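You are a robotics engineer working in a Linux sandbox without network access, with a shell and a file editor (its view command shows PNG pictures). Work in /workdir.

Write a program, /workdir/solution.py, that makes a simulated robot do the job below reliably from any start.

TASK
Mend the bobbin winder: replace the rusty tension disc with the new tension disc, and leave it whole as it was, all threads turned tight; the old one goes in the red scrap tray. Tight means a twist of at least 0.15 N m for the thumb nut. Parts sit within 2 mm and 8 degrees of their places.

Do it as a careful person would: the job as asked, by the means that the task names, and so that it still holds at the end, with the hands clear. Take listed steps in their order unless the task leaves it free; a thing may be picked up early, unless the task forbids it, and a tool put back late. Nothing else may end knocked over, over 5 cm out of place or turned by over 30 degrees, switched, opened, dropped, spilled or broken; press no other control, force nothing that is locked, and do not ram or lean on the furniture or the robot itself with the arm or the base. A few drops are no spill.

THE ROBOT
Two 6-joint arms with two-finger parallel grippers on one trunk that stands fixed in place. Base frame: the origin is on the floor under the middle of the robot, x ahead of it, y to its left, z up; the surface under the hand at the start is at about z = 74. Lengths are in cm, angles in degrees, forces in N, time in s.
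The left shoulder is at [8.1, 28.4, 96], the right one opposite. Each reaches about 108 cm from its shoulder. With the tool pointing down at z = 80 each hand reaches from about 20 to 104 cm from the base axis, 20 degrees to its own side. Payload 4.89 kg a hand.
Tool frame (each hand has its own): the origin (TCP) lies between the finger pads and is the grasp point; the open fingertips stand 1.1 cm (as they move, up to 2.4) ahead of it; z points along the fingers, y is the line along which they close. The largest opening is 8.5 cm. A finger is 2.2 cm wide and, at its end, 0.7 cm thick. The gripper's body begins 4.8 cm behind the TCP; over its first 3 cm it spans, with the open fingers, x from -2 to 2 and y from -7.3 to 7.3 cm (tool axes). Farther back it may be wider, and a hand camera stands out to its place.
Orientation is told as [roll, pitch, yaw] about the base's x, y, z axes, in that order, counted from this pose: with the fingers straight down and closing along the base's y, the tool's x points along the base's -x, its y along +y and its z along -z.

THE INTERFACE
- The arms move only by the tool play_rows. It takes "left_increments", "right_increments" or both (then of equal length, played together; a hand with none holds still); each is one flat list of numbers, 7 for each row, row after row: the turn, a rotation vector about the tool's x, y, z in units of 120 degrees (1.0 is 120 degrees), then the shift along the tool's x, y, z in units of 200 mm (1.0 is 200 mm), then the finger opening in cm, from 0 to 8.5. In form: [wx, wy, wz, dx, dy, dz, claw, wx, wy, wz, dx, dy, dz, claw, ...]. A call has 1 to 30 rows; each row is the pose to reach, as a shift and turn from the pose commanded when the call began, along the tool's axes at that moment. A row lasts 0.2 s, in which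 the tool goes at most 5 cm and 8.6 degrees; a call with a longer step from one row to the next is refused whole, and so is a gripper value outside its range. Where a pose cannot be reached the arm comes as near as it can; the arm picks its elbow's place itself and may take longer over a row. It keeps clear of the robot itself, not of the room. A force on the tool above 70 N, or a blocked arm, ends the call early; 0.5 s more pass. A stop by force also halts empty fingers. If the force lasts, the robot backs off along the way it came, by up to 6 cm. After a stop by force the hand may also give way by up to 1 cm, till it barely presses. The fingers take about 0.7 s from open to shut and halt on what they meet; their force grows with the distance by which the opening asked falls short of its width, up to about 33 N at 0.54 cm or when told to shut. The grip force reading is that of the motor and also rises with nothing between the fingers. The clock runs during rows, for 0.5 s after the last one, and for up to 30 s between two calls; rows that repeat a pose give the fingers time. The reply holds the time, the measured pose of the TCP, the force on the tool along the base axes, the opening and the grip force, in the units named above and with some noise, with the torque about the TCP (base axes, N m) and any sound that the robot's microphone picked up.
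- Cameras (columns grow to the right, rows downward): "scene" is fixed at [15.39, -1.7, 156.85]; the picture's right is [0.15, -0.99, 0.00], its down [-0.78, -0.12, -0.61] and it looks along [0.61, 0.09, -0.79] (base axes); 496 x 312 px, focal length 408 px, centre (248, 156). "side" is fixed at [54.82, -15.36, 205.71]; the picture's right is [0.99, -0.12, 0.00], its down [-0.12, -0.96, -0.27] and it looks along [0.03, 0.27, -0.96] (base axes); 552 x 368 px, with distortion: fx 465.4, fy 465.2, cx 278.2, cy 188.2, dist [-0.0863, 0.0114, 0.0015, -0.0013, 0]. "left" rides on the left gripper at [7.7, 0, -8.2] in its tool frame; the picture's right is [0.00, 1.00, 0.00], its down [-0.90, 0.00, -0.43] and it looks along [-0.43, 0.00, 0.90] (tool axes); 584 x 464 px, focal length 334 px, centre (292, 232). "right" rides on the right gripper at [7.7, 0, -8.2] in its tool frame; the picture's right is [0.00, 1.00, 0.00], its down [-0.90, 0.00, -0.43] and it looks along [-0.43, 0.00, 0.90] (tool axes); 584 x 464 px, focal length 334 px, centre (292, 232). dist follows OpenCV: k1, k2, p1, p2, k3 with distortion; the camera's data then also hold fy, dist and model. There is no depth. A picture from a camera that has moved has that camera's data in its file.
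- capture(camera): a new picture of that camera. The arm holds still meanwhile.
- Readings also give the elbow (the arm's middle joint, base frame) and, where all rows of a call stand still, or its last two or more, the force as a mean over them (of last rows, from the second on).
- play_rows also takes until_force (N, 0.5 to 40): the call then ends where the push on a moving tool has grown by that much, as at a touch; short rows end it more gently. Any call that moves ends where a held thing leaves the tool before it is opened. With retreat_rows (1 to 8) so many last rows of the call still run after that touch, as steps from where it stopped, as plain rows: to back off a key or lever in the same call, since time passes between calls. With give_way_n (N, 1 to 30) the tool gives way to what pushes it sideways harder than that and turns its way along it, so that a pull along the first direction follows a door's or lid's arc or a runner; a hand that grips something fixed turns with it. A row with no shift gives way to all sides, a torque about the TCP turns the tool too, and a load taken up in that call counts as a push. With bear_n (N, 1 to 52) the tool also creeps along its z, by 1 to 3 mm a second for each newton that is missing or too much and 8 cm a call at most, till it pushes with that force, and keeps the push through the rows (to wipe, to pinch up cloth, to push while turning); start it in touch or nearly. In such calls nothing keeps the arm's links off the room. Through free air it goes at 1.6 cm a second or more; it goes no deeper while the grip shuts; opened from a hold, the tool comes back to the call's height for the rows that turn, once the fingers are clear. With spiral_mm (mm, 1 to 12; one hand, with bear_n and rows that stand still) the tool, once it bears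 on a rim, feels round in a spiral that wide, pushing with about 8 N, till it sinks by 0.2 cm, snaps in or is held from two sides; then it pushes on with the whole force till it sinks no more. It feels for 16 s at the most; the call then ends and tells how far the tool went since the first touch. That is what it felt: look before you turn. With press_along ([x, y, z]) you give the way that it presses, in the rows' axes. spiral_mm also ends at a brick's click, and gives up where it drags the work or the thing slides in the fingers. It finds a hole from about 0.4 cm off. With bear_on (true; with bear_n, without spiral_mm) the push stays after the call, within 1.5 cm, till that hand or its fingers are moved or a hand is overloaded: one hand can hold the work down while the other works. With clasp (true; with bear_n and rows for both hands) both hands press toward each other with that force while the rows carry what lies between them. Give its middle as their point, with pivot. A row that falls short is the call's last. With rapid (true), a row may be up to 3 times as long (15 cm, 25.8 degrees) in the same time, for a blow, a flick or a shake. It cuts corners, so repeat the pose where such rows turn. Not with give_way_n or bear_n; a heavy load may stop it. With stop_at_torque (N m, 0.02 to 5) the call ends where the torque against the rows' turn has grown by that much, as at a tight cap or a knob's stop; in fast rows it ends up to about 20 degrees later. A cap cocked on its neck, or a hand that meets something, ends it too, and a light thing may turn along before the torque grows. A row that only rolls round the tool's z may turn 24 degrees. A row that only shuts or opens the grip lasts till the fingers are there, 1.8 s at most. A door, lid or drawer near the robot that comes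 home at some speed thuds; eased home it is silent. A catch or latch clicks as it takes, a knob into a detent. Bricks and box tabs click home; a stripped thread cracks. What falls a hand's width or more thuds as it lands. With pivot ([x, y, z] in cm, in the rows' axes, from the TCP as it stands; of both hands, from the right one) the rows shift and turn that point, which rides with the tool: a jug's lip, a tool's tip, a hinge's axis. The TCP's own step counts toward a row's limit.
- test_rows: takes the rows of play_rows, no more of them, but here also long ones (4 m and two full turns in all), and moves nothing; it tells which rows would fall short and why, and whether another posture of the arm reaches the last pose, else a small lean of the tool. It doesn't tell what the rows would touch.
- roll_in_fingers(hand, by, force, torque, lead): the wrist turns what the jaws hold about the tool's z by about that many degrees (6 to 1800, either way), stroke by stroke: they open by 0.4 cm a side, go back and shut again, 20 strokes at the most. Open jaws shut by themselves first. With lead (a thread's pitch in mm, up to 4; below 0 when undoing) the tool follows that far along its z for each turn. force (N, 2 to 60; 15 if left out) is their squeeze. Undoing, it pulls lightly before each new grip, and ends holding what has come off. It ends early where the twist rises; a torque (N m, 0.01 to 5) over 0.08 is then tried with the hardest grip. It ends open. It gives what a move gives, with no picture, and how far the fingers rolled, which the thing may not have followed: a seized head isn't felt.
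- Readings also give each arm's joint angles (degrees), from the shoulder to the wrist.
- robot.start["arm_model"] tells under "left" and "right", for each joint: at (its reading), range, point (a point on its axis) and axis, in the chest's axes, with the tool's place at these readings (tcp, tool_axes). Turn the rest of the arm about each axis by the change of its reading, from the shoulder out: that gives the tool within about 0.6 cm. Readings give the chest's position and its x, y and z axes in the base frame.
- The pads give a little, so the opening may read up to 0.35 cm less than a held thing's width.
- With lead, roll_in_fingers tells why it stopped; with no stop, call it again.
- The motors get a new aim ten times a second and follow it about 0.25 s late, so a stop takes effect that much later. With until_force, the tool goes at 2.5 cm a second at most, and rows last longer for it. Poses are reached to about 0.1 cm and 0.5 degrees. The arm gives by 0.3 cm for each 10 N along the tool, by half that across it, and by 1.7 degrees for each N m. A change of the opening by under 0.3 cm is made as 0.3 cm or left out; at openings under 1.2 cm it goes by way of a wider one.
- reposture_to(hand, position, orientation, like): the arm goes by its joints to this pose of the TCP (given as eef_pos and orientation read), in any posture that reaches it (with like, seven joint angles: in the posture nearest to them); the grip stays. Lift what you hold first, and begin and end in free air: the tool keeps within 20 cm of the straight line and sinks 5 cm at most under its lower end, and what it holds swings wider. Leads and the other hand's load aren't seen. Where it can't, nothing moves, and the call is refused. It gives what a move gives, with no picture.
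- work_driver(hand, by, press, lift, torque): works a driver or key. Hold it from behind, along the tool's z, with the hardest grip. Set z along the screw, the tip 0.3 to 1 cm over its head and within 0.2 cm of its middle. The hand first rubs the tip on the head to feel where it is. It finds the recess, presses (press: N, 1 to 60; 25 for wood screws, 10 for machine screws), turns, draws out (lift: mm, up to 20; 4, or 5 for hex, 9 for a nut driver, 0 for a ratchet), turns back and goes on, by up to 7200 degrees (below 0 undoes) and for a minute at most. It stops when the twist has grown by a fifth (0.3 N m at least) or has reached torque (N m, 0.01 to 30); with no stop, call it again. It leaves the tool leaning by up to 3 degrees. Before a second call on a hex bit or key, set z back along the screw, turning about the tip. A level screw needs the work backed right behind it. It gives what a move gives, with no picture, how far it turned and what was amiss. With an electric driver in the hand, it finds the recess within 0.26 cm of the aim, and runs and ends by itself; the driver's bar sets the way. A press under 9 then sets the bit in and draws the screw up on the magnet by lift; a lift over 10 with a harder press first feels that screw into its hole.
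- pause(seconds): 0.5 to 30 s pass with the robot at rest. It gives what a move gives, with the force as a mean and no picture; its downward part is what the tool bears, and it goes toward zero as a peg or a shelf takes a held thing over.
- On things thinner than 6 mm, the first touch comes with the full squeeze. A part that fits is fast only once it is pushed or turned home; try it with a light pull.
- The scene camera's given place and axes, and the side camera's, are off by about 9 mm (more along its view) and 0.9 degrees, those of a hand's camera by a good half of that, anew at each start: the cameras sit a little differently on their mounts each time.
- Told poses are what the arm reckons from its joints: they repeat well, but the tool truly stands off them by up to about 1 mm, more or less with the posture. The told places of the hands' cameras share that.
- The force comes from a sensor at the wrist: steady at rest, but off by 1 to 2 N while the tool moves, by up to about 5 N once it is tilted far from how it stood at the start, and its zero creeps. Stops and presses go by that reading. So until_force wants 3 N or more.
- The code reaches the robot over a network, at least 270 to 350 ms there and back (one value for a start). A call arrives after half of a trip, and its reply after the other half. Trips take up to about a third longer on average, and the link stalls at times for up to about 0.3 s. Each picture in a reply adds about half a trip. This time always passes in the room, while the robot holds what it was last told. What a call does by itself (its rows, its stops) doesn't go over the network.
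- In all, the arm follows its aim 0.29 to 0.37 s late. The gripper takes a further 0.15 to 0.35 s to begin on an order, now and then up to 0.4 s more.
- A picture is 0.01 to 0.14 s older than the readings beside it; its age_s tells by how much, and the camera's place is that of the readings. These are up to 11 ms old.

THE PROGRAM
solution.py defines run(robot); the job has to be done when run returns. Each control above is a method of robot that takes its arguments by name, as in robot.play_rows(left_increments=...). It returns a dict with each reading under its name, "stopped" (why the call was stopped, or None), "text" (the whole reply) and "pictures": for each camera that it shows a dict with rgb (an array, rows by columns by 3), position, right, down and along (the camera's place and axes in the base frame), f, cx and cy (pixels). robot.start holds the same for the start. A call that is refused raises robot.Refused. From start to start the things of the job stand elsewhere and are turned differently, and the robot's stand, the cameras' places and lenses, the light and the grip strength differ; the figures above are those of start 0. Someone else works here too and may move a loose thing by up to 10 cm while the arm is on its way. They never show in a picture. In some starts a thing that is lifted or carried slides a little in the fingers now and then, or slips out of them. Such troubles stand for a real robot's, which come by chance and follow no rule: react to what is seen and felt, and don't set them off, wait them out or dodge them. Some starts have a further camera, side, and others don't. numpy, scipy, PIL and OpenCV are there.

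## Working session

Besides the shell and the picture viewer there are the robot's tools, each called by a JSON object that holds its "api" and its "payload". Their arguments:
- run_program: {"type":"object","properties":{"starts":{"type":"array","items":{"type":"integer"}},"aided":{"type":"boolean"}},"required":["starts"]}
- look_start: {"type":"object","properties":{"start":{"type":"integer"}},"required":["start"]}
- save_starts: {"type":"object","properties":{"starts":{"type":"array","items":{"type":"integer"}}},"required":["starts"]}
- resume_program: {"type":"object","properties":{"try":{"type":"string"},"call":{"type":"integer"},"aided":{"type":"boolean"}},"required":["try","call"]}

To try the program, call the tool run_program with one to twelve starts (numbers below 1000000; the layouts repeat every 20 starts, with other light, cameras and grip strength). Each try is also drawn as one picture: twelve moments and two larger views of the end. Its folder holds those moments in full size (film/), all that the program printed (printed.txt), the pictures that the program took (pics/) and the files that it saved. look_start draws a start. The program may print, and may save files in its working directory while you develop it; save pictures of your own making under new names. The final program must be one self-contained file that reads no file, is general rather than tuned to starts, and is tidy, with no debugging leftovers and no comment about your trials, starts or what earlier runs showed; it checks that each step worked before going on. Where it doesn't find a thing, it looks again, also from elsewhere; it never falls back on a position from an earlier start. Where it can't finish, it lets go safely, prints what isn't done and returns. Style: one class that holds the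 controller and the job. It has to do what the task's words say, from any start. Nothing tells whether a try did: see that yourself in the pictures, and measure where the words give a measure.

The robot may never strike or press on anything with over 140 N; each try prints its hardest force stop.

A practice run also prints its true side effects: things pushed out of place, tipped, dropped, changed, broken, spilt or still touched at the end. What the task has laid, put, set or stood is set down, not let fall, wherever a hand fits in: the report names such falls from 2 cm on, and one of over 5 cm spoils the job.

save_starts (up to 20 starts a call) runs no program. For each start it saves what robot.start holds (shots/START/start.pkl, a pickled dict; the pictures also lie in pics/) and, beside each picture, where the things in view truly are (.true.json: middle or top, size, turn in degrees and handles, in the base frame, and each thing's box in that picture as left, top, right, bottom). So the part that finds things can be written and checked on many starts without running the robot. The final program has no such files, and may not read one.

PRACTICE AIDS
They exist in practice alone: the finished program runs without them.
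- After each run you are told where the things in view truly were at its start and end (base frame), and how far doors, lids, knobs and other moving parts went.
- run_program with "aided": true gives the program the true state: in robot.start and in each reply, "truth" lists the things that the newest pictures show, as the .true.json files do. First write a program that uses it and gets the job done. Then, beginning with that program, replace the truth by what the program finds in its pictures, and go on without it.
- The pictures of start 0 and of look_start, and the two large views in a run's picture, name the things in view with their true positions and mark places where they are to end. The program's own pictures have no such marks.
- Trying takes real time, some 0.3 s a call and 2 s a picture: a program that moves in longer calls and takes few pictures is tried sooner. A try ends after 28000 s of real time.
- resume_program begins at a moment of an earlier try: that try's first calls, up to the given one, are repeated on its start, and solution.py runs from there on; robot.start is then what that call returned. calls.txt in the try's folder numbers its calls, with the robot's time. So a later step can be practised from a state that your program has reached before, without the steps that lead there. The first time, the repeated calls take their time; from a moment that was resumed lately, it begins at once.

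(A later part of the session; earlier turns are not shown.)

```bash
cd /workdir && cat src/a_head.py src/b_geo.py src/c_vis.py
```

```text
"""Replace the rusty tension disc of a bobbin winder.

One hand unscrews the thumb nut, parks the parts of the tension stack on the
pegs of the wooden strip, lays the rusty disc in the scrap tray, builds the
stack up again on the new disc and tightens the nut.

Lengths are in cm, angles in degrees, forces in N, places in the base frame.
"""
from collections import namedtuple

import cv2
import numpy as np
from scipy.optimize import least_squares
from scipy.spatial.transform import Rotation

UP = np.array([0.0, 0.0, 1.0])
FINGERS_DOWN = np.diag([-1.0, 1.0, -1.0])
TIP = 2.4               # nearly shut fingertips, ahead of the TCP
OPEN = 8.5
FINGER_SIDE = 1.1       # half a finger's width
PITCH_UP, PITCH_DOWN = 67.5, -35.0      # the hand's pitches that still clear the table
TABLE = 74.0            # rough height, for the first search only

# The peg strip: heights above the table, and a peg's (radius, height) rings
# counted from its shoulder.
STRIP_TOP, SHOULDER = 0.8, 1.7
PEG_COUNT, PEG_PITCH, PIN = 8, 4.8, 0.8
PEG_RINGS = ((0.6, -0.9), (0.6, 0.0), (0.23, 0.5), (0.1, PIN))

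# The winder: heights above the table, and places in the post's frame (along the strip, across it).
NUT_TOP, POST_TIP, WINDER_TOP = 11.8, 11.4, 5.3
NUT_RINGS = ((1.22, -0.8), (1.22, -0.1), (1.12, 0.0))
LANE = -8.2             # free table between the winder and the strip
BENCH = 20.5, -8.2      # free table beyond the winder, where a fallen part is looked at and turned over
THREAD, LEAD = 0.65, 0.1
TIGHT = 0.22            # N m

TRAY_FLOOR, TRAY_RIM = 0.4, 2.5

# Boxes in the post's frame: (along, across, half length, half width, height).
WINDER = -4.7, 0.0, 8.4, 5.0, WINDER_TOP
FITTINGS = (-4.7, 0.0, 11.0, 1.3, 0.3), (0.0, 0.0, 1.4, 1.4, NUT_TOP), (-8.5, 0.5, 2.2, 2.2, 9.0)
LEAFLET = -5.0, 22.0, 30.0, 10.0, 12.0

# The hand's undersides, from the fingertips: (x from, x to, y from, y to, height), on either side.
HAND = ((-1.1, 1.1, 1.3, 2.5, 0.1), (-1.5, 1.5, 1.3, 4.2, 3.0), (-2.0, 2.0, 0.0, 7.0, 6.5),
        (-4.0, 4.0, 0.0, 6.0, 9.5), (3.0, 10.5, 0.0, 3.0, 8.3))

# Ways to hold a loose part, as (pitch, shift of the fingers to one side): all but the first spare a wall beside it.
HOLDS = (0, 0.0), (0, 0.7), (0, -0.7), (20, -0.85), (-20, 0.85)

# The parts' shapes: convex pieces of (radius, height) rings, counted from the middle of the widest band.
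KNURL_ON_BOSS = ((1.22, -0.4), (1.22, 0.3), (1.12, 0.4)), ((0.7, -1.0), (0.7, -0.4))
CONE = (((0.9, -0.15), (0.92, 0.0), (0.62, 1.22)),)
DOME_DOWN = (((0.55, -0.25), (1.3, -0.04), (1.3, 0.05)),)
DOME_UP = (((1.3, -0.05), (1.3, 0.04), (0.55, 0.25)),)
WIDE_RING, NARROW_RING = ((((radius, -0.2), (radius, 0.2)),) for radius in (1.15, 1.0))
BORE = 0.34

# A part of the stack. `foot` is its height in the stack. `take` and `give` are the fingertips'
# heights over that as they take it off the post and as they let it go there; `bite` is theirs
# over its foot on a peg. A `sided` part has to go back the right way up.
Part = namedtuple("Part", "name width foot take give bite tint peg body sided")
NUT = Part("thumb nut", 2.46, 10.4, 0.4, 0.4 + THREAD, 0.4, "steel", 6, KNURL_ON_BOSS, True)
SPRING = Part("spring", 1.8, 9.0, -0.02, 0.1, -0.3, "steel", 5, CONE, True)
BRASS = Part("brass washer", 2.26, 8.6, -0.2, -0.25, -0.3, "brass", 4, WIDE_RING, False)
FELT = Part("felt washer", 1.97, 8.2, 0.1, 0.1, -0.3, "felt", 3, NARROW_RING, False)
UPPER = Part("upper disc", 2.6, 7.9, -0.1, 0.0, -0.3, "steel", 2, DOME_DOWN, True)
RUSTY = Part("rusty disc", 2.6, 7.6, -0.25, None, -0.3, "rust", 1, DOME_UP, False)
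NEW = Part("new disc", 2.6, 7.6, -0.25, -0.25, -0.3, "steel", 0, DOME_UP, True)
BENEATH = {SPRING: "brass", BRASS: "felt", FELT: "steel", UPPER: "rust", RUSTY: "felt"}
POST, PEG, TRAY, LOOSE = "on the post", "on its peg", "in the tray", "loose"

# Shares of red over green and of green over blue in a colour's sum.
TINTS = {"steel": (0.0, 0.01), "brass": (0.13, 0.27), "felt": (0.52, -0.03),
         "rust": (0.22, 0.095), "wood": (0.11, 0.115), "tray": (0.35, 0.015)}


# ---------------------------------------------------------------- geometry

def unit(vector):
    return vector / np.linalg.norm(vector)


def at_height(point, z):
    return np.array([point[0], point[1], z])


def heading(yaw):
    return np.array([np.cos(np.radians(yaw)), np.sin(np.radians(yaw)), 0.0])


def bearing(vector):
    return np.degrees(np.arctan2(vector[1], vector[0]))


def wrapped(angle, lowest=-180):
    return (angle - lowest) % 360 + lowest


def tilt_of(axis):
    return np.degrees(np.arccos(np.clip(axis[2], -1, 1)))


def tool_axes(angles):
    """The tool's axes at [roll, pitch, yaw]. Its camera looks toward the yaw; a pitch raises the camera."""
    return Rotation.from_euler("xyz", angles, degrees=True).as_matrix() @ FINGERS_DOWN


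def circle(radius, z=0.0, count=72):
    angle = np.linspace(0, 2 * np.pi, count, endpoint=False)
    return np.c_[radius * np.cos(angle), radius * np.sin(angle), np.full(count, z)]


def view_of(picture, mount=np.zeros(6)):
    """A picture with its camera's pose, corrected by the mount's shift and turn."""
    axes = np.c_[picture["right"], picture["down"], picture["along"]]
    return dict(picture, origin=picture["position"] + axes @ mount[:3],
                axes=axes @ Rotation.from_rotvec(mount[3:]).as_matrix())


def project(view, points):
    """Pixels of points; those behind the camera land far outside the picture."""
    local = (points - view["origin"]) @ view["axes"]
    depth = np.maximum(local[..., 2], 1e-3)
    x, y = np.clip(local[..., 0] / depth, -2, 2), np.clip(local[..., 1] / depth, -2, 2)
    if view.get("dist") is not None:
        k1, k2, p1, p2, k3 = view["dist"]
        r = x * x + y * y
        gain = 1 + k1 * r + k2 * r ** 2 + k3 * r ** 3
        x, y = (x * gain + 2 * p1 * x * y + p2 * (r + 2 * x * x),
                y * gain + 2 * p2 * x * y + p1 * (r + 2 * y * y))
    return np.stack([x * view["f"] + view["cx"] - 0.5,
                     y * view.get("fy", view["f"]) + view["cy"] - 0.5], axis=-1)


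def on_plane(view, pixel, z):
    """The point at height z that a hand camera shows at this pixel."""
    ray = view["axes"] @ [(pixel[0] + 0.5 - view["cx"]) / view["f"],
                          (pixel[1] + 0.5 - view["cy"]) / view["f"], 1.0]
    return view["origin"] + ray * (z - view["origin"][2]) / ray[2]


def in_frame(view, pixels, margin=0):
    height, width = view["rgb"].shape[:2]
    return np.all((pixels >= margin) & (pixels <= [width - 1 - margin, height - 1 - margin]), axis=-1)


def sample(image, pixels):
    return cv2.remap(image, pixels.astype(np.float32), None, cv2.INTER_LINEAR)


def grid_about(centre, reach, cell):
    steps = np.arange(-reach, reach + cell / 2, cell)
    x, y = np.meshgrid(steps, steps)
    return centre + np.dstack([x, y, np.zeros_like(x)])


def top_view(view, grid):
    """The picture laid onto a level grid of points; black where it shows none."""
    return sample(view["rgb"].astype(np.float32), project(view, grid))


# ------------------------------------------------------------------ vision

def chroma(rgb):
    total = rgb.sum(axis=-1) + 6.0
    return (rgb[..., 0] - rgb[..., 1]) / total, (rgb[..., 1] - rgb[..., 2]) / total, total


def colours(rgb):
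    """Masks of the colours that tell the things of this job apart."""
    red, yellow, total = chroma(rgb)
    lit = total > 60
    return {"wood": lit & (red > 0.045) & (red < 0.2) & (yellow > 0.06) & (yellow < 0.17),
            "red": lit & (red > 0.2) & (yellow < 0.07),
            "brass": lit & (red > 0.0) & (yellow > 0.17),
            "green": (total > 180) & (red < 0.01) & (yellow - red > 0.015)}


def tint_at(view, points):
    seen = np.median(chroma(top_view(view, points))[:2], axis=(1, 2))
    return min(TINTS, key=lambda name: np.linalg.norm(seen - TINTS[name]))


def tint(view, centre, spread=70, radii=(0.65, 0.75, 0.85)):
    """What the face of a ring is made of, judged from its side toward the camera."""
    toward = view["origin"] - centre
    yaws = bearing(toward) + np.linspace(-spread, spread, 15)
    face = np.array([[centre + radius * heading(yaw) for yaw in yaws] for radius in radii])
    return tint_at(view, face)


def blobs(mask, grid, close):
    """Outlines of a mask's patches in grid coordinates, gaps up to `close` bridged."""
    size = int(close / (grid[0, 1, 0] - grid[0, 0, 0])) | 1
    mask = cv2.morphologyEx(mask.astype(np.uint8), cv2.MORPH_OPEN, np.ones((2, 2)), anchor=(0, 0))
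    mask = cv2.morphologyEx(mask, cv2.MORPH_CLOSE, cv2.getStructuringElement(cv2.MORPH_ELLIPSE, (size, size)))
    contours = cv2.findContours(mask, cv2.RETR_EXTERNAL, cv2.CHAIN_APPROX_NONE)[0]
    return [grid[c[:, 0, 1], c[:, 0, 0], :2].astype(np.float32) for c in contours]


def find_strip(view, z, centre, reach, cell):
    """(length, middle, direction) of the longest wooden strip on the green table."""
    grid = grid_about(at_height(centre, z), reach, cell)
    best = None
    for outline in blobs(colours(top_view(view, grid))["wood"], grid, 2.5):
        middle, (length, width), angle = cv2.minAreaRect(outline)
        if length < width:
            length, width, angle = width, length, angle + 90
        if not (12 < length < 48 and 2.0 < width < 9):
            continue
        middle, along, across = at_height(middle, z), heading(angle), heading(angle + 90)
        beside = np.array([[middle + along * length * s + across * side * (width / 2 + 1.5)
                            for s in np.linspace(-0.45, 0.45, 10)] for side in (-1, 1)])
        if colours(top_view(view, beside))["green"].mean() > 0.35 and (best is None or length > best[0]):
            best = length, middle, along
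    return best


def find_tray(view, z, centre, reach):
    """The middle of the red tray whose rim is at height z, if it shows whole."""
    grid = grid_about(at_height(centre, z), reach, 0.15)
    for outline in sorted(blobs(colours(top_view(view, grid))["red"], grid, 1.0), key=len, reverse=True):
        middle, sides, _ = cv2.minAreaRect(outline)
        whole = in_frame(view, project(view, np.c_[outline, np.full(len(outline), z)]), 4).all()
        if whole and 8.0 < min(sides) and max(sides) < 11.5:
            return at_height(middle, z)
    return None


def dark_spots(view, grid, radius):
    """How much darker than its surroundings a disc of this radius is, at each grid point."""
    cell = grid[0, 1, 0] - grid[0, 0, 0]
    shade = np.log(top_view(view, grid).mean(axis=2) + 12)
    steps = np.arange(-int(1.7 * radius / cell), int(1.7 * radius / cell) + 1) * cell
    x, y = np.meshgrid(steps, steps)
    r, sector = np.hypot(x, y) / radius, (np.arctan2(y, x) + np.pi) // (np.pi / 4) % 8

    def mean_over(mask):
        return cv2.filter2D(shade, -1, (mask / mask.sum()).astype(np.float32))

    around = np.sort([mean_over((r > 1.15) & (r < 1.7) & (sector == k)) for k in range(8)], axis=0)
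    inside = cv2.erode(in_frame(view, project(view, grid)).astype(np.uint8), np.ones(r.shape))
    return (around[1:5].mean(axis=0) - mean_over(r < 0.9)) * inside


def find_nut(views, z, centre, reach):
    """The top of the thumb nut: a dark disc at height z in two views, with brass beneath."""
    grid = grid_about(at_height(centre, z - 0.3), reach, 0.2)
    spots = np.sort([cv2.dilate(dark_spots(view, grid, 1.3), np.ones((7, 7))) for view in views], axis=0)
    score = cv2.GaussianBlur(spots[-2].astype(np.float32), (0, 0), 2)
    for _ in range(6):
        row, column = np.unravel_index(score.argmax(), score.shape)
        if score[row, column] < 0.3:
            break
        below = grid_about(grid[row, column] - 2.6 * UP, 2.0, 0.1)
        if max(colours(top_view(view, below))["brass"].sum() for view in views) > 10:
            return at_height(grid[row, column], z)
        cv2.circle(score, (int(column), int(row)), 12, 0, -1)
    return None


def silhouette(view, centre, rings, count=48):
    """Points on the outline of a turned body, and their outward normals in the picture."""
    points = centre + np.vstack([circle(*ring) for ring in rings])
    normals = circle(1.0, count=count)[:, :2]
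    outermost = (project(view, points) @ normals.T).argmax(axis=0)
    broad = np.array([radius for radius, _ in rings])[outermost // 72] > 0.3
    return points[outermost][broad], normals[broad]


def sight(view, centre, rings, reach):
    """The pixel of a dark turned body's centre, within `reach` pixels of where it is expected."""
    points, normals = silhouette(view, centre, rings)
    pixels = project(view, points)
    if not in_frame(view, pixels, 6).all():
        return None
    grey = view["rgb"].astype(np.float32).mean(axis=2)
    shade = cv2.GaussianBlur(np.log(grey + 12), (0, 0), 1.0)
    shifts = grid_about(np.zeros(3), reach, 1.0)[..., :2].reshape(-1, 1, 2)
    rise = sample(shade, pixels + shifts + 1.5 * normals) - sample(shade, pixels + shifts - 1.5 * normals)
    shift = shifts[np.clip(rise, -0.5, 0.5).mean(axis=1).argmax(), 0]
    steps = np.arange(-3.0, 3.01, 0.25)
    for _ in range(3):
        profile = sample(grey, (pixels + shift)[:, None] + normals[:, None] * steps[:, None])
        slope = np.maximum(profile[:, 4:] - profile[:, :-4], 0)
        peak = slope.max(axis=1)
        weight = np.maximum(slope - 0.5 * peak[:, None], 0)
        offset = weight @ steps[2:-2] / (weight.sum(axis=1) + 1e-6)
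        clear = peak > max(0.4 * np.percentile(peak, 75), 6)
        if clear.mean() < 0.6:
            return None
        design = np.c_[normals, np.ones(len(normals))][clear]
        fit = least_squares(lambda x: design @ x - offset[clear], np.zeros(3), loss="soft_l1", f_scale=0.3)
        shift = shift + fit.x[:2]
    if (np.abs(fit.fun) < 0.9).sum() < 0.6 * len(normals):
        return None
    return project(view, centre) + shift


def find_pegs(view, middle, along):
    """The row of pegs on a strip, starting with the one that bears the new disc."""
    shoulder = middle + (SHOULDER - STRIP_TOP) * UP
    grid = grid_about(shoulder - 0.4 * UP, 24, 0.1)
    spots = dark_spots(view, grid, 0.7).astype(np.float32)
    places = (np.arange(PEG_COUNT) - (PEG_COUNT - 1) / 2) * PEG_PITCH
    yaw = bearing(along)
    shifts = grid_about(np.zeros(3), 2.0, 0.1).reshape(-1, 1, 3)
    best = 0.0, None, None
    for turn in np.arange(-3, 3.1, 0.5):
        rows = shoulder + shifts + places[:, None] * heading(yaw + turn)
        darkness = sample(spots, (rows[..., :2] - grid[0, 0, :2]) / 0.1)
        k = darkness.sum(axis=1).argmax()
        if darkness[k].sum() > best[0]:
            best = darkness[k].sum(), rows[k], darkness[k]
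    _, pegs, darkness = best
    if pegs is None or darkness[1:-1].min() < 0.15:
        return None
    around = np.vstack([circle(radius, -0.4) for radius in np.linspace(0.6, 1.5, 10)])
    covered = 1 - colours(top_view(view, pegs[:, None] + around))["wood"].mean(axis=1)
    if covered.argmax() not in (0, PEG_COUNT - 1) or covered.max() < np.sort(covered)[-2] + 0.15:
        return None
    return pegs if covered.argmax() == 0 else pegs[::-1]


def calibrate(pictures, nut, pegs):
    """Fit the hand camera's mount, the nut and the row of pegs to pictures from several sides."""
    along = pegs[-1] - pegs[0]
    state = np.r_[np.zeros(6), nut, pegs[0], bearing(along)]

    def marks(x):
        return np.vstack([x[6:9], x[9:12] + np.arange(PEG_COUNT)[:, None] * PEG_PITCH * heading(x[12])])

    def misfit(x):
        pixels = [project(view_of(picture, x[:6]), marks(x)) for picture in pictures]
        return np.array([pixels[i][k] - pixel for i, k, pixel in seen])

    for reach in (30, 8, 3):
        seen = []
        for i, picture in enumerate(pictures):
            view = view_of(picture, state[:6])
            for k, mark in enumerate(marks(state)):
                pixel = None if k == 1 else sight(view, mark, PEG_RINGS if k else NUT_RINGS, reach)
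                if pixel is not None:
                    seen.append((i, k, pixel))
        if len(seen) < 15:
            return None
        for scale in (reach / 3, reach / 10):
            state = least_squares(lambda x: np.r_[misfit(x).ravel(), 0.1 * x[:3], 5 * x[3:6], 5 * (x[8] - nut[2])],
                                  state, loss="cauchy", f_scale=scale, x_scale="jac").x
    good = np.linalg.norm(misfit(state), axis=1) < 1.0
    if good.sum() < 15 or sum(ok and k == 0 for ok, (_, k, _) in zip(good, seen)) < 3:
        return None
    return state[:6], marks(state)[0], marks(state)[1:]


def tipped(body, axis):
    """The pieces of a turned body as clouds of points, with its axis pointing this way."""
    turn = Rotation.from_euler("yz", [tilt_of(axis), bearing(axis)], degrees=True)
    return [turn.apply(np.vstack([circle(*ring, 36) for ring in piece])) for piece in body]


def depth_below(body, axis):
    return -np.vstack(tipped(body, axis))[:, 2].min()


def edge_field(image):
    """At each pixel a vector: the strength of the edge there, along twice its direction."""
    image = cv2.GaussianBlur(image, (0, 0), 1.5)
    across, down = (np.atleast_3d(cv2.Sobel(image, -1, *order)) for order in ((1, 0), (0, 1)))
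    field = np.dstack([(across ** 2 - down ** 2).sum(axis=2), (2 * across * down).sum(axis=2)])
    return field / np.sqrt(np.linalg.norm(field, axis=2, keepdims=True) + 1e-9)


def shades(rgb):
    """Brightness and colour, on scales where a step of either shows about as well."""
    red, yellow, total = chroma(rgb.astype(np.float32))
    return np.dstack([np.log(total + 30), 5 * red, 5 * yellow])


def outline_match(view, body, place, axes, shifts):
    """How well a body's outline lies on the picture's edges, for each axis and each shift from `place`."""
    pixel = project(view, place)
    scale = 25 * np.linalg.norm(place - view["origin"]) / view["f"]
    half, size = 45, 45 + int(40 * np.abs(shifts).max())
    patch = sample(view["rgb"].astype(np.float32), pixel + grid_about(np.zeros(3), size, 1.0)[..., :2] / scale)
    field = edge_field(shades(patch))
    strength = np.linalg.norm(field, axis=2, keepdims=True) + 1e-6
    field *= np.log1p(strength / 0.05) / strength
    spots = (project(view, place + shifts) - pixel) * scale + size - half
    heights = [z for piece in body for _, z in piece]

    def filled(piece):
        mask = np.zeros((8 * half + 4, 8 * half + 4), np.float32)
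        corners = 4 * ((project(view, place + piece) - pixel) * scale + half) + 1.5
        cv2.fillConvexPoly(mask, cv2.convexHull(np.round(corners).astype(np.int32)), 1.0)
        return cv2.resize(mask, None, fx=0.25, fy=0.25, interpolation=cv2.INTER_AREA)

    scores = []
    for axis in axes:
        bore = [((BORE, z),) for z in (min(heights), max(heights))]
        solid, mouths = ([filled(piece) for piece in tipped(pieces, axis)] for pieces in (body, bore))
        model = edge_field(np.max(solid, axis=0) - np.min(mouths, axis=0))
        match = cv2.matchTemplate(field, model / np.linalg.norm(model, axis=2).sum(), cv2.TM_CCORR)
        scores.append(sample(match, spots))
    return np.array(scores)


def fit_pose(views, body, place, floor):
    """(score, middle, axis) of a turned body that lies near `place`, on or a little over the height `floor`."""
    axes = [np.sin(tilt) * heading(yaw) + np.cos(tilt) * UP for tilt in np.radians(np.arange(0, 181, 15))
            for yaw in np.linspace(0, 360, int(23 * np.sin(tilt)) + 1, endpoint=False)]
    place = at_height(place, floor + 0.8)
    for reach, cell, spread in ((1.6, 0.08, None), (0.6, 0.04, None), (0.2, 0.02, 0.08), (0.1, 0.01, 0.04)):
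        if spread:
            side = unit(np.cross(axis, heading(bearing(axis) + 90)))
            axes = [unit(axis + spread * (i * side + j * np.cross(axis, side))) for i in range(-2, 3) for j in range(-2, 3)]
        shifts = grid_about(np.zeros(3), reach, cell).reshape(-1, 3) + np.linspace(-0.6, 0.6, 25)[:, None, None] * reach * UP
        scores = np.mean([outline_match(view, body, place, axes, shifts) for view in views], axis=0)
        aloft = place[2] + shifts[:, :1, 2] - floor - np.array([depth_below(body, axis) for axis in axes])[:, None, None]
        level = np.abs(np.array(axes)[:, 2, None, None]) > 0.999
        scores *= 1 + 0.02 * level - 0.2 * np.clip(aloft - 0.2, 0, 1) + np.minimum(aloft + 0.05, 0)
        best = np.unravel_index(scores.argmax(), scores.shape)
        axis, place = axes[best[0]], place + shifts[best[1:]]
    return scores[best], place, axis


def new_spots(before, after, grid, hidden):
    """How much a patch of a part's size has changed at each grid point, between two views from one stand.

    The (centre, radius) balls in `hidden` are left out.
    """
    old, new = (cv2.GaussianBlur(shades(top_view(view, grid)), (0, 0), 1.0) for view in (before, after))
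    pixels = project(after, grid)
    shown = in_frame(before, project(before, grid), 8) & in_frame(after, pixels, 8)
    new -= np.median((new - old)[shown], axis=0)
    near = np.ones((3, 3))
    change = np.linalg.norm(new - np.clip(new, cv2.erode(old, near), cv2.dilate(old, near)), axis=2)
    for centre, radius in hidden:
        reach = radius * after["f"] / np.linalg.norm(centre - after["origin"])
        shown &= np.linalg.norm(pixels - project(after, centre), axis=2) > reach
    change = np.minimum(change, 0.3) * shown
    return np.maximum(cv2.GaussianBlur(change, (0, 0), 4) - 1.5 * cv2.GaussianBlur(change, (0, 0), 14), 0)


def peaks(score, grid, count, floor):
    """The grid points of a score's highest separate peaks."""
    tops = np.argwhere((score >= cv2.dilate(score, np.ones((25, 25)))) & (score > floor))
    return [grid[tuple(top)] for top in sorted(tops, key=lambda top: -score[tuple(top)])[:count]]
```

```bash
cd /workdir && cat src/d_ctl.py src/e_job.py
```

```text
# ---------------------------------------------------------------- the robot

class WinderRepair:
    """The arm's controller and the job. Places of the hand are those of its fingertips."""

    def __init__(self, robot):
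        self.robot = robot
        self.reply = robot.start
        self.hand = "left"
        self.opening = OPEN
        self.lean = self.pitch = self.yaw = 0.0     # the stance that moves keep
        self.facing = 0.0               # the yaw for work, toward the winder across the strip
        self.outward = 0.0              # the yaw in the middle of the wrist's range
        self.mount = np.zeros(6)
        self.table = TABLE
        self.post = None
        self.pegs = None
        self.tray = None
        self.references = []
        self.places = {**dict.fromkeys((NUT, SPRING, BRASS, FELT, UPPER, RUSTY), POST), NEW: PEG}

    # ---- readings

    def reading(self, name):
        return np.array(self.reply[f"{self.hand}_{name}"], dtype=float)

    def wrist(self):
        """The wrist's turn from the middle of its range, counted like the yaw."""
        model = self.robot.start["arm_model"][self.hand]
        return -np.sign(np.dot(model["axis"][-1], model["tool_axes"][2])) * self.reading("joint angles")[-1]

    def angles(self):
        """Roll, pitch and yaw; the yaw runs on past half a turn, as the wrist does."""
        roll, pitch, yaw = self.reading("orientation")
        return np.array([roll, pitch, wrapped(yaw, self.wrist() - 180)])

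    def axes(self):
        return tool_axes(self.angles())

    def tip(self):
        return self.reading("eef_pos") + TIP * self.axes()[:, 2]

    def gap(self):
        return float(self.reading("finger_gap"))

    def said(self, words):
        return words in (self.reply["stopped"] or "")

    def holds(self, part):
        return abs(self.gap() - part.width) < 0.17 and self.reading("grip_force") > 8

    def picture(self, camera=None):
        camera = camera or self.hand
        return self.robot.capture(camera=camera)["pictures"][camera]

    def look(self):
        return view_of(self.picture(), self.mount)

    # ---- motion

    def play(self, steps, **options):
        """Play (turn, shift) steps, given in the tool's axes; tell whether all of them ran."""
        rows = [[*(turn / 120), *(shift / 20), self.opening] for turn, shift in steps]
        self.reply = self.robot.play_rows(**{f"{self.hand}_increments": np.ravel(rows).tolist()}, **options)
        return not self.reply["stopped"]

    def move(self, tip, step=3.0, **options):
        """Go in a straight line to `tip` and to the stance; tell whether nothing stopped the hand."""
        goal = np.array([self.lean, self.pitch, self.yaw])
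        for _ in range(4):
            start, angles, axes = self.tip(), self.angles(), self.axes()
            count = int(np.ceil(max(np.linalg.norm(tip - start) / step, np.linalg.norm(goal - angles) / 8, 1)))
            steps = []
            for share in np.minimum(np.arange(1, min(count + 1, 20) + 1) / count, 1):
                turned = tool_axes(angles + share * (goal - angles))
                shift = share * (tip - start) - TIP * (turned[:, 2] - axes[:, 2])
                steps.append((Rotation.from_matrix(axes.T @ turned).as_rotvec(degrees=True), axes.T @ shift))
            if not self.play(steps, **options):
                return False
            if count <= 20:
                break
        return True

    def go(self, tip, step=3.0):
        """A move through free air, which has to arrive; tell whether nothing left the fingers."""
        arrived = self.move(tip, step) and np.linalg.norm(self.tip() - tip) < 1.0
        if not arrived and not self.said("left the tool"):
            raise RuntimeError(f"the hand did not get to {np.round(tip, 1)}: {self.reply['stopped']}")
        return arrived

    def travel(self, tip, yaw=None, pitch=0.0):
        """Go to `tip` from above, clear of the winder, and take a new stance on the way."""
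        yaw = self.facing if yaw is None else yaw
        clear = self.table + NUT_TOP + 3
        if np.linalg.norm((self.tip() - tip)[:2]) < 0.8 and (yaw, pitch) == (self.yaw, self.pitch):
            return self.go(tip)
        self.pitch = 0.0
        if (self.tip()[2] < clear - 0.5 or abs(self.angles()[1]) > 2) and not self.go(at_height(self.tip(), clear)):
            return False
        self.yaw = yaw
        if not self.go(at_height(tip, max(clear, tip[2]))):
            return False
        self.pitch = pitch
        return (tip[2] >= clear and not pitch) or self.go(tip)

    def lower(self, tip, step=0.25, force=4):
        """Sink gently to `tip`, past mere brushes; tell whether the hand got there."""
        while True:
            height = self.tip()[2]
            if self.move(tip, step, until_force=force) or self.tip()[2] < tip[2] + 0.1:
                return True
            if self.tip()[2] > height - 0.08:
                return False

    def settle(self, tip, across=0.04, height=0.06, tries=6):
        """Repeat a small move until the readings say that the fingertips are there."""
        for _ in range(tries):
            error, lean = self.tip() - tip, self.angles()[:2] - [0, self.pitch]
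            if np.linalg.norm(error[:2]) <= across and abs(error[2]) <= height and np.linalg.norm(lean) < 0.6:
                return
            self.move(tip)

    def fingers(self, opening):
        self.opening = opening
        self.play([(np.zeros(3), np.zeros(3))] * 2)

    def feel_height(self, above, depth):
        """The height at which the fingertips bear on what lies below `above`."""
        self.go(above)
        self.settle(above)
        free = self.reading("wrist_force")[2]
        if self.move(above - depth * UP, step=0.1, until_force=3):
            raise RuntimeError("there was nothing to touch")
        for _ in range(5):
            if self.reading("wrist_force")[2] - free > 1.5:
                break
            self.play([(np.zeros(3), np.array([0, 0, 0.05]))] * 3)
        height = self.tip()[2]
        self.go(above)
        return height

    # ---- finding things

    def rough_strip(self):
        """The peg strip, from the first pictures or else from a search with the hands' cameras."""
        def longest(pictures):
            found = [find_strip(view_of(picture), TABLE + STRIP_TOP, (55, 0), 80, 0.4) for picture in pictures]
            return max(filter(None, found), key=lambda strip: strip[0], default=None)

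        strip = longest(self.robot.start["pictures"].values())
        for hand, x, y in (("left", 40, 45), ("right", 40, -45), ("left", 70, 35), ("right", 70, -35),
                           ("left", 50, 5), ("right", 50, -25)):
            if strip is not None:
                break
            self.hand = hand
            self.move(np.array([x, y, TABLE + 38]))
            strip = longest([self.picture(), self.picture("scene")])
        if strip is None:
            raise RuntimeError("the peg strip was not found")
        return strip[1:]

    def choose_hand(self, place):
        """Draw the farther hand back to its shoulder and work with the nearer one."""
        side = 1 if place[1] > 0 else -1
        self.hand = "right" if side > 0 else "left"
        self.go(np.array([42, -side * 40, TABLE + 36]))
        self.hand = "left" if side > 0 else "right"
        self.go(at_height(self.tip(), max(self.tip()[2], TABLE + 32)))

    def overview(self, middle, along):
        """Find the row of pegs and the nut from high above; face the winder across the strip."""
        across = np.cross(UP, along) * np.sign(np.cross(UP, along) @ middle)
        for toward, height in ((across, 32), (-across, 32), (across, 38), (-across, 38)):
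            self.yaw = self.facing = np.clip(bearing(toward), -110, 110)
            views, pegs = [], None
            for shift in (0, -9, 9):
                self.go(at_height(middle + 6 * toward + shift * along, TABLE + height))
                views.append(self.look())
                strip = find_strip(views[-1], TABLE + STRIP_TOP, middle, 40, 0.2)
                if strip is not None and strip[0] > 35:
                    middle = strip[1]
                    pegs = find_pegs(views[-1], *strip[1:]) if pegs is None else pegs
            nut = find_nut(views, TABLE + NUT_TOP, middle, 30)
            if pegs is not None and nut is not None:
                return nut, pegs
        raise RuntimeError("the thumb nut or the new disc was not found")

    def survey(self, nut, pegs):
        """Measure the nut, the pegs and the camera's own mount from near by, then feel the height."""
        beside = pegs[np.argmin(np.linalg.norm(pegs - nut, axis=1))]
        stands = [(at_height((nut + beside) / 2, nut[2] + 12), 0), (nut + 5 * UP, -60), (nut + 5 * UP, 60),
                  (nut + 3 * UP, 0), (at_height(beside, nut[2] + 5), 45), (pegs[5] + 6 * UP, 0),
                  (pegs[3] + 8 * UP, -45), (pegs[2] + 6 * UP, 0)]
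        pictures, found = [], None
        for lift in (0, 3):
            for tip, turn in stands:
                self.yaw = self.facing + turn
                self.go(tip + lift * UP)
                pictures.append(self.picture())
            self.go(at_height(self.tip(), nut[2] + 6))
            found = calibrate(pictures, nut, pegs)
            if found is not None:
                break
        else:
            raise RuntimeError("the nut and the pegs could not be measured")
        self.mount, nut, self.pegs = found
        self.go(nut + 5 * UP)
        self.fingers(0)
        top = self.feel_height(nut + 1.5 * UP, 2.8)
        self.mount[:3] += view_of(pictures[0])["axes"].T @ ((top - nut[2]) * UP)
        self.table = top - NUT_TOP
        self.post = at_height(nut, self.table)
        self.pegs[:, 2] = self.table + SHOULDER
        self.outward = self.angles()[2] - self.wrist()

    def frame(self):
        """The post's frame: along the strip from the new disc's peg, across from the strip, and up."""
        along = unit(self.pegs[-1] - self.pegs[0])
        across = np.cross(UP, along)
        return np.c_[along, across * np.sign(across @ (self.post - self.pegs[0])), UP]

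    def spot(self, along, across, height):
        return self.post + self.frame() @ [along, across, height]

    def local(self, points):
        return (points - self.post) @ self.frame()

    def look_round(self):
        """Views of the whole workplace from high above, always from the same stands."""
        self.travel(self.spot(0, LANE, 20))
        for along, across, turn in ((-20, -15, 0), (-20, -2, 0), (-12, 3, 90), (12, -2, 0), (12, -15, 0)):
            self.yaw = self.facing + turn
            self.move(self.spot(along, across, 30))
            yield self.look()

    def aim_at_tray(self):
        """Bring the hand high over the middle of the tray, wherever that stands now."""
        for _ in range(6):
            found = None
            if self.tray is not None:
                if not self.travel(at_height(self.tray, self.table + 16)):
                    return
                found = find_tray(self.look(), self.table + TRAY_RIM, self.tray, 25)
                if found is not None and np.linalg.norm(found - self.tray) < 1.0:
                    self.tray = found
                    return
            self.tray = self.tray_in(self.look_round()) if found is None else found
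        raise RuntimeError("the scrap tray was not found")

    def tray_in(self, views):
        found = (find_tray(view, self.table + TRAY_RIM, self.post, 55) for view in views)
        return next((middle for middle in found if middle is not None), None)

    # ---- taking parts

    def grip(self, part, tip, hover):
        """Close the fingers on a part, coming down from the height `hover`; tell whether they hold it."""
        self.travel(at_height(tip, hover))
        self.release(part)
        self.settle(at_height(tip, hover), 0.08, 0.3)
        self.lower(tip + 0.15 * UP, 0.4)
        self.settle(tip, 0.05, 0.025, 8)
        self.fingers(part.width - 0.6)
        self.note("grip " + part.name, tip)
        return self.holds(part)

    def grip_on_post(self, part, deeper=0.0):
        return self.grip(part, self.spot(0, 0, part.foot + part.take - deeper), self.table + NUT_TOP + 1)

    def grip_on_peg(self, part):
        peg = self.pegs[part.peg]
        return self.grip(part, peg + part.bite * UP, peg[2] + 2.5)

    def release(self, part):
        self.fingers(part.width + 1.0)

    def lift(self, part, z):
        """Draw the held part straight up, minding a jam; tell whether it is still held."""
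        for _ in range(3):
            if self.move(at_height(self.tip(), z), 0.35, until_force=15):
                return self.holds(part)
            if not self.holds(part):
                return False
        raise RuntimeError(f"the {part.name} is jammed")

    def roll(self, height, degrees, **options):
        """Centre the open fingers on the nut and turn it."""
        tip = self.spot(0, 0, NUT.foot + NUT.take + height)
        self.settle(tip, 0.06, 0.1)
        lead_mm = np.sign(degrees) * LEAD * 10
        self.reply = self.robot.roll_in_fingers(hand=self.hand, by=degrees, lead=lead_mm, **options)
        self.yaw = self.angles()[2]
        self.opening = NUT.width + (-0.6 if self.holds(NUT) else 1.0)
        self.note("roll", tip)

    def unscrew(self):
        """Turn the nut until it comes off, and lift it over the post's tip."""
        if not self.grip_on_post(NUT):
            return False
        self.release(NUT)
        for turn in range(12):
            self.roll(min(turn * LEAD, THREAD), -360, force=15 if turn else 30)
            if self.said("come off"):
                break
        else:
            raise RuntimeError("the thumb nut does not come off")
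        if not self.lift(NUT, self.table + POST_TIP + 1.0 + NUT.take):
            return False
        self.yaw = self.facing
        return self.go(self.tip())

    def came_alone(self, part):
        """Tell whether the rest of the stack has stayed down while this part is lifted."""
        self.snap("lifted " + part.name)
        view = self.look()
        rusty = part is RUSTY or tint(view, self.spot(0, 0, RUSTY.foot + 0.1), 40, (1.15, 1.2)) != "steel"
        return rusty and tint(view, self.spot(0, 0, part.foot)) == BENEATH[part]

    def loosen(self, part, lean):
        """Lean the held part so that one clinging below it bears on the post, rub it there, and lower both."""
        low = self.spot(0, 0, part.foot + 0.7)
        self.lower(low)
        self.lean = lean
        self.move(low)
        push = 0.3 * unit(at_height(self.axes()[:, 2], 0))
        self.move(low + push, 0.1)
        self.move(low + push + 1.4 * UP, 0.2)
        self.lean = 0.0
        self.move(low + 1.4 * UP)
        self.lower(low - 0.5 * UP)

    def take_off(self, part):
        """Lift the topmost part over the post's tip, with none clinging to it."""
        deeper = 0.0
        for attempt in range(16):
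            if not (self.grip_on_post(part, deeper) and self.lift(part, self.table + POST_TIP - 0.8)):
                self.note("failed hold " + part.name, self.tip())
                deeper = min(deeper + 0.04, 0.12)
            elif self.came_alone(part):
                return self.lift(part, self.table + POST_TIP + 1.0 + part.take)
            else:
                self.note("failed cling " + part.name, self.tip())
                self.loosen(part, 10 if attempt % 2 else -10)
            self.release(part)
        raise RuntimeError(f"the {part.name} could not be taken off by itself")

    def take_from_peg(self, part):
        return self.grip_on_peg(part) and self.lift(part, self.table + SHOULDER + PIN + 0.8 + part.bite)

    def pick(self, part):
        """Take a part from where it is; give the fingertips' height over its foot, or None."""
        if self.places[part] == POST:
            return part.take if (self.unscrew() if part is NUT else self.take_off(part)) else None
        if self.places[part] == PEG:
            return part.bite if self.take_from_peg(part) else None
        return self.pick_up(part)

    # ---- setting parts down

    def carry(self, part, bite, goal):
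        """Take a part between the post and its peg, low over the winder's top and the table."""
        along = self.local(self.pegs[part.peg])[0]
        high, middle, low = POST_TIP + 1.0, WINDER_TOP + 1.5, SHOULDER + PIN + 0.8
        way = [self.spot(0, 0, high), self.spot(0, -3.3, high), self.spot(0, -3.6, middle), self.spot(0, LANE, middle),
               self.spot(0, LANE, low), self.spot(along, LANE, low), at_height(self.pegs[part.peg], self.table + low)]
        if self.places[part] == LOOSE:
            return self.travel(way[-1] + bite * UP) and self.holds(part)
        way = way[1:] if goal == PEG else way[-2::-1]
        return all(self.go(point + bite * UP, step=2.0) and self.holds(part) for point in way)

    def thread(self, part, entry, depth, enough):
        """Pass the held part over a pin's tip, which it meets with the fingertips at `entry`.

        The hand sinks by `depth` at most, and feels round for the pin if it is stopped short of `enough`.
        """
        for aside in (0.0, 0.5, -0.5):
            aim = entry + aside * heading(self.yaw)
            self.go(aim + 0.8 * UP)
            self.settle(aim + 0.8 * UP, 0.03, 0.1, 8)
            self.snap("over " + part.name)
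            if self.holds(part) and self.lower(aim - min(depth, 1.3) * UP, 0.12, 5) and depth > 1.3:
                self.lower(at_height(self.tip(), entry[2] - depth), 0.3, 10)
            if self.holds(part) and entry[2] - self.tip()[2] < enough:
                self.note("blocked " + part.name, entry)
                down = (-self.axes()[2]).tolist()
                self.play([(np.zeros(3), np.zeros(3))] * 3, bear_n=5, spiral_mm=4, press_along=down)
                self.note("spiral " + part.name, entry)
            if not self.holds(part):
                return False
            if entry[2] - self.tip()[2] > enough or self.said("held from two sides"):
                self.note("threaded " + part.name, entry - depth * UP)
                return True
        return False

    def put_on_peg(self, part, bite):
        peg = self.pegs[part.peg]
        if not self.thread(part, peg + (PIN + bite) * UP, PIN + 0.4, 0.3):
            return False
        self.release(part)
        self.go(peg + 3 * UP)
        self.snap("on peg " + part.name)
        return tint(self.look(), peg + 0.35 * UP, 170) == part.tint

    def put_on_post(self, part, bite):
        depth = POST_TIP + bite - (part.foot + part.give)
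        reach, enough = (depth + 0.5, 0.22) if part is NUT else (depth, depth - 0.8)
        if not self.thread(part, self.spot(0, 0, POST_TIP + bite), reach, enough):
            return False
        self.release(part)
        self.go(self.spot(0, 0, NUT_TOP + 2))
        self.snap("on post " + part.name)
        return tint(self.look(), self.spot(0, 0, part.foot + (1.9 if part is NUT else 0.35))) == part.tint

    def put_in_tray(self, part):
        for _ in range(4):
            self.aim_at_tray()
            floor = at_height(self.tray, self.table + TRAY_FLOOR)
            if not (self.holds(part) and self.go(floor + 7 * UP)):
                return False
            self.lower(floor + 1.0 * UP, 0.5)
            self.lower(floor - 0.3 * UP, 0.12, 3)
            self.note("tray", floor)
            if self.holds(part) and -0.2 < self.tip()[2] - floor[2] < 0.8:
                self.release(part)
                self.go(floor + 8 * UP)
                return self.lies_in_tray(part)
            self.go(floor + 8 * UP)
        return False

    def lies_in_tray(self, part):
        self.aim_at_tray()
        self.snap("in tray")
        view = self.look()
        middles = grid_about(at_height(self.tray, self.table + TRAY_FLOOR + 0.2), 2.8, 0.4).reshape(-1, 3)
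        return any(tint(view, middle, 170) == part.tint for middle in middles)

    def put(self, part, bite, goal):
        """Bring the held part to its goal and let go; tell whether it is seen there."""
        if goal == TRAY:
            return self.put_in_tray(part)
        if not self.carry(part, bite, goal):
            return False
        return self.put_on_peg(part, bite) if goal == PEG else self.put_on_post(part, bite)

    def set_down(self):
        """Lay whatever is held on the free table in front of the winder."""
        self.travel(self.spot(-4, LANE, 3))
        self.lower(self.spot(-4, LANE, -0.3), 0.15, 3)
        self.fingers(min(self.gap() + 1.0, OPEN))
        self.go(self.spot(-4, LANE, 4))
```

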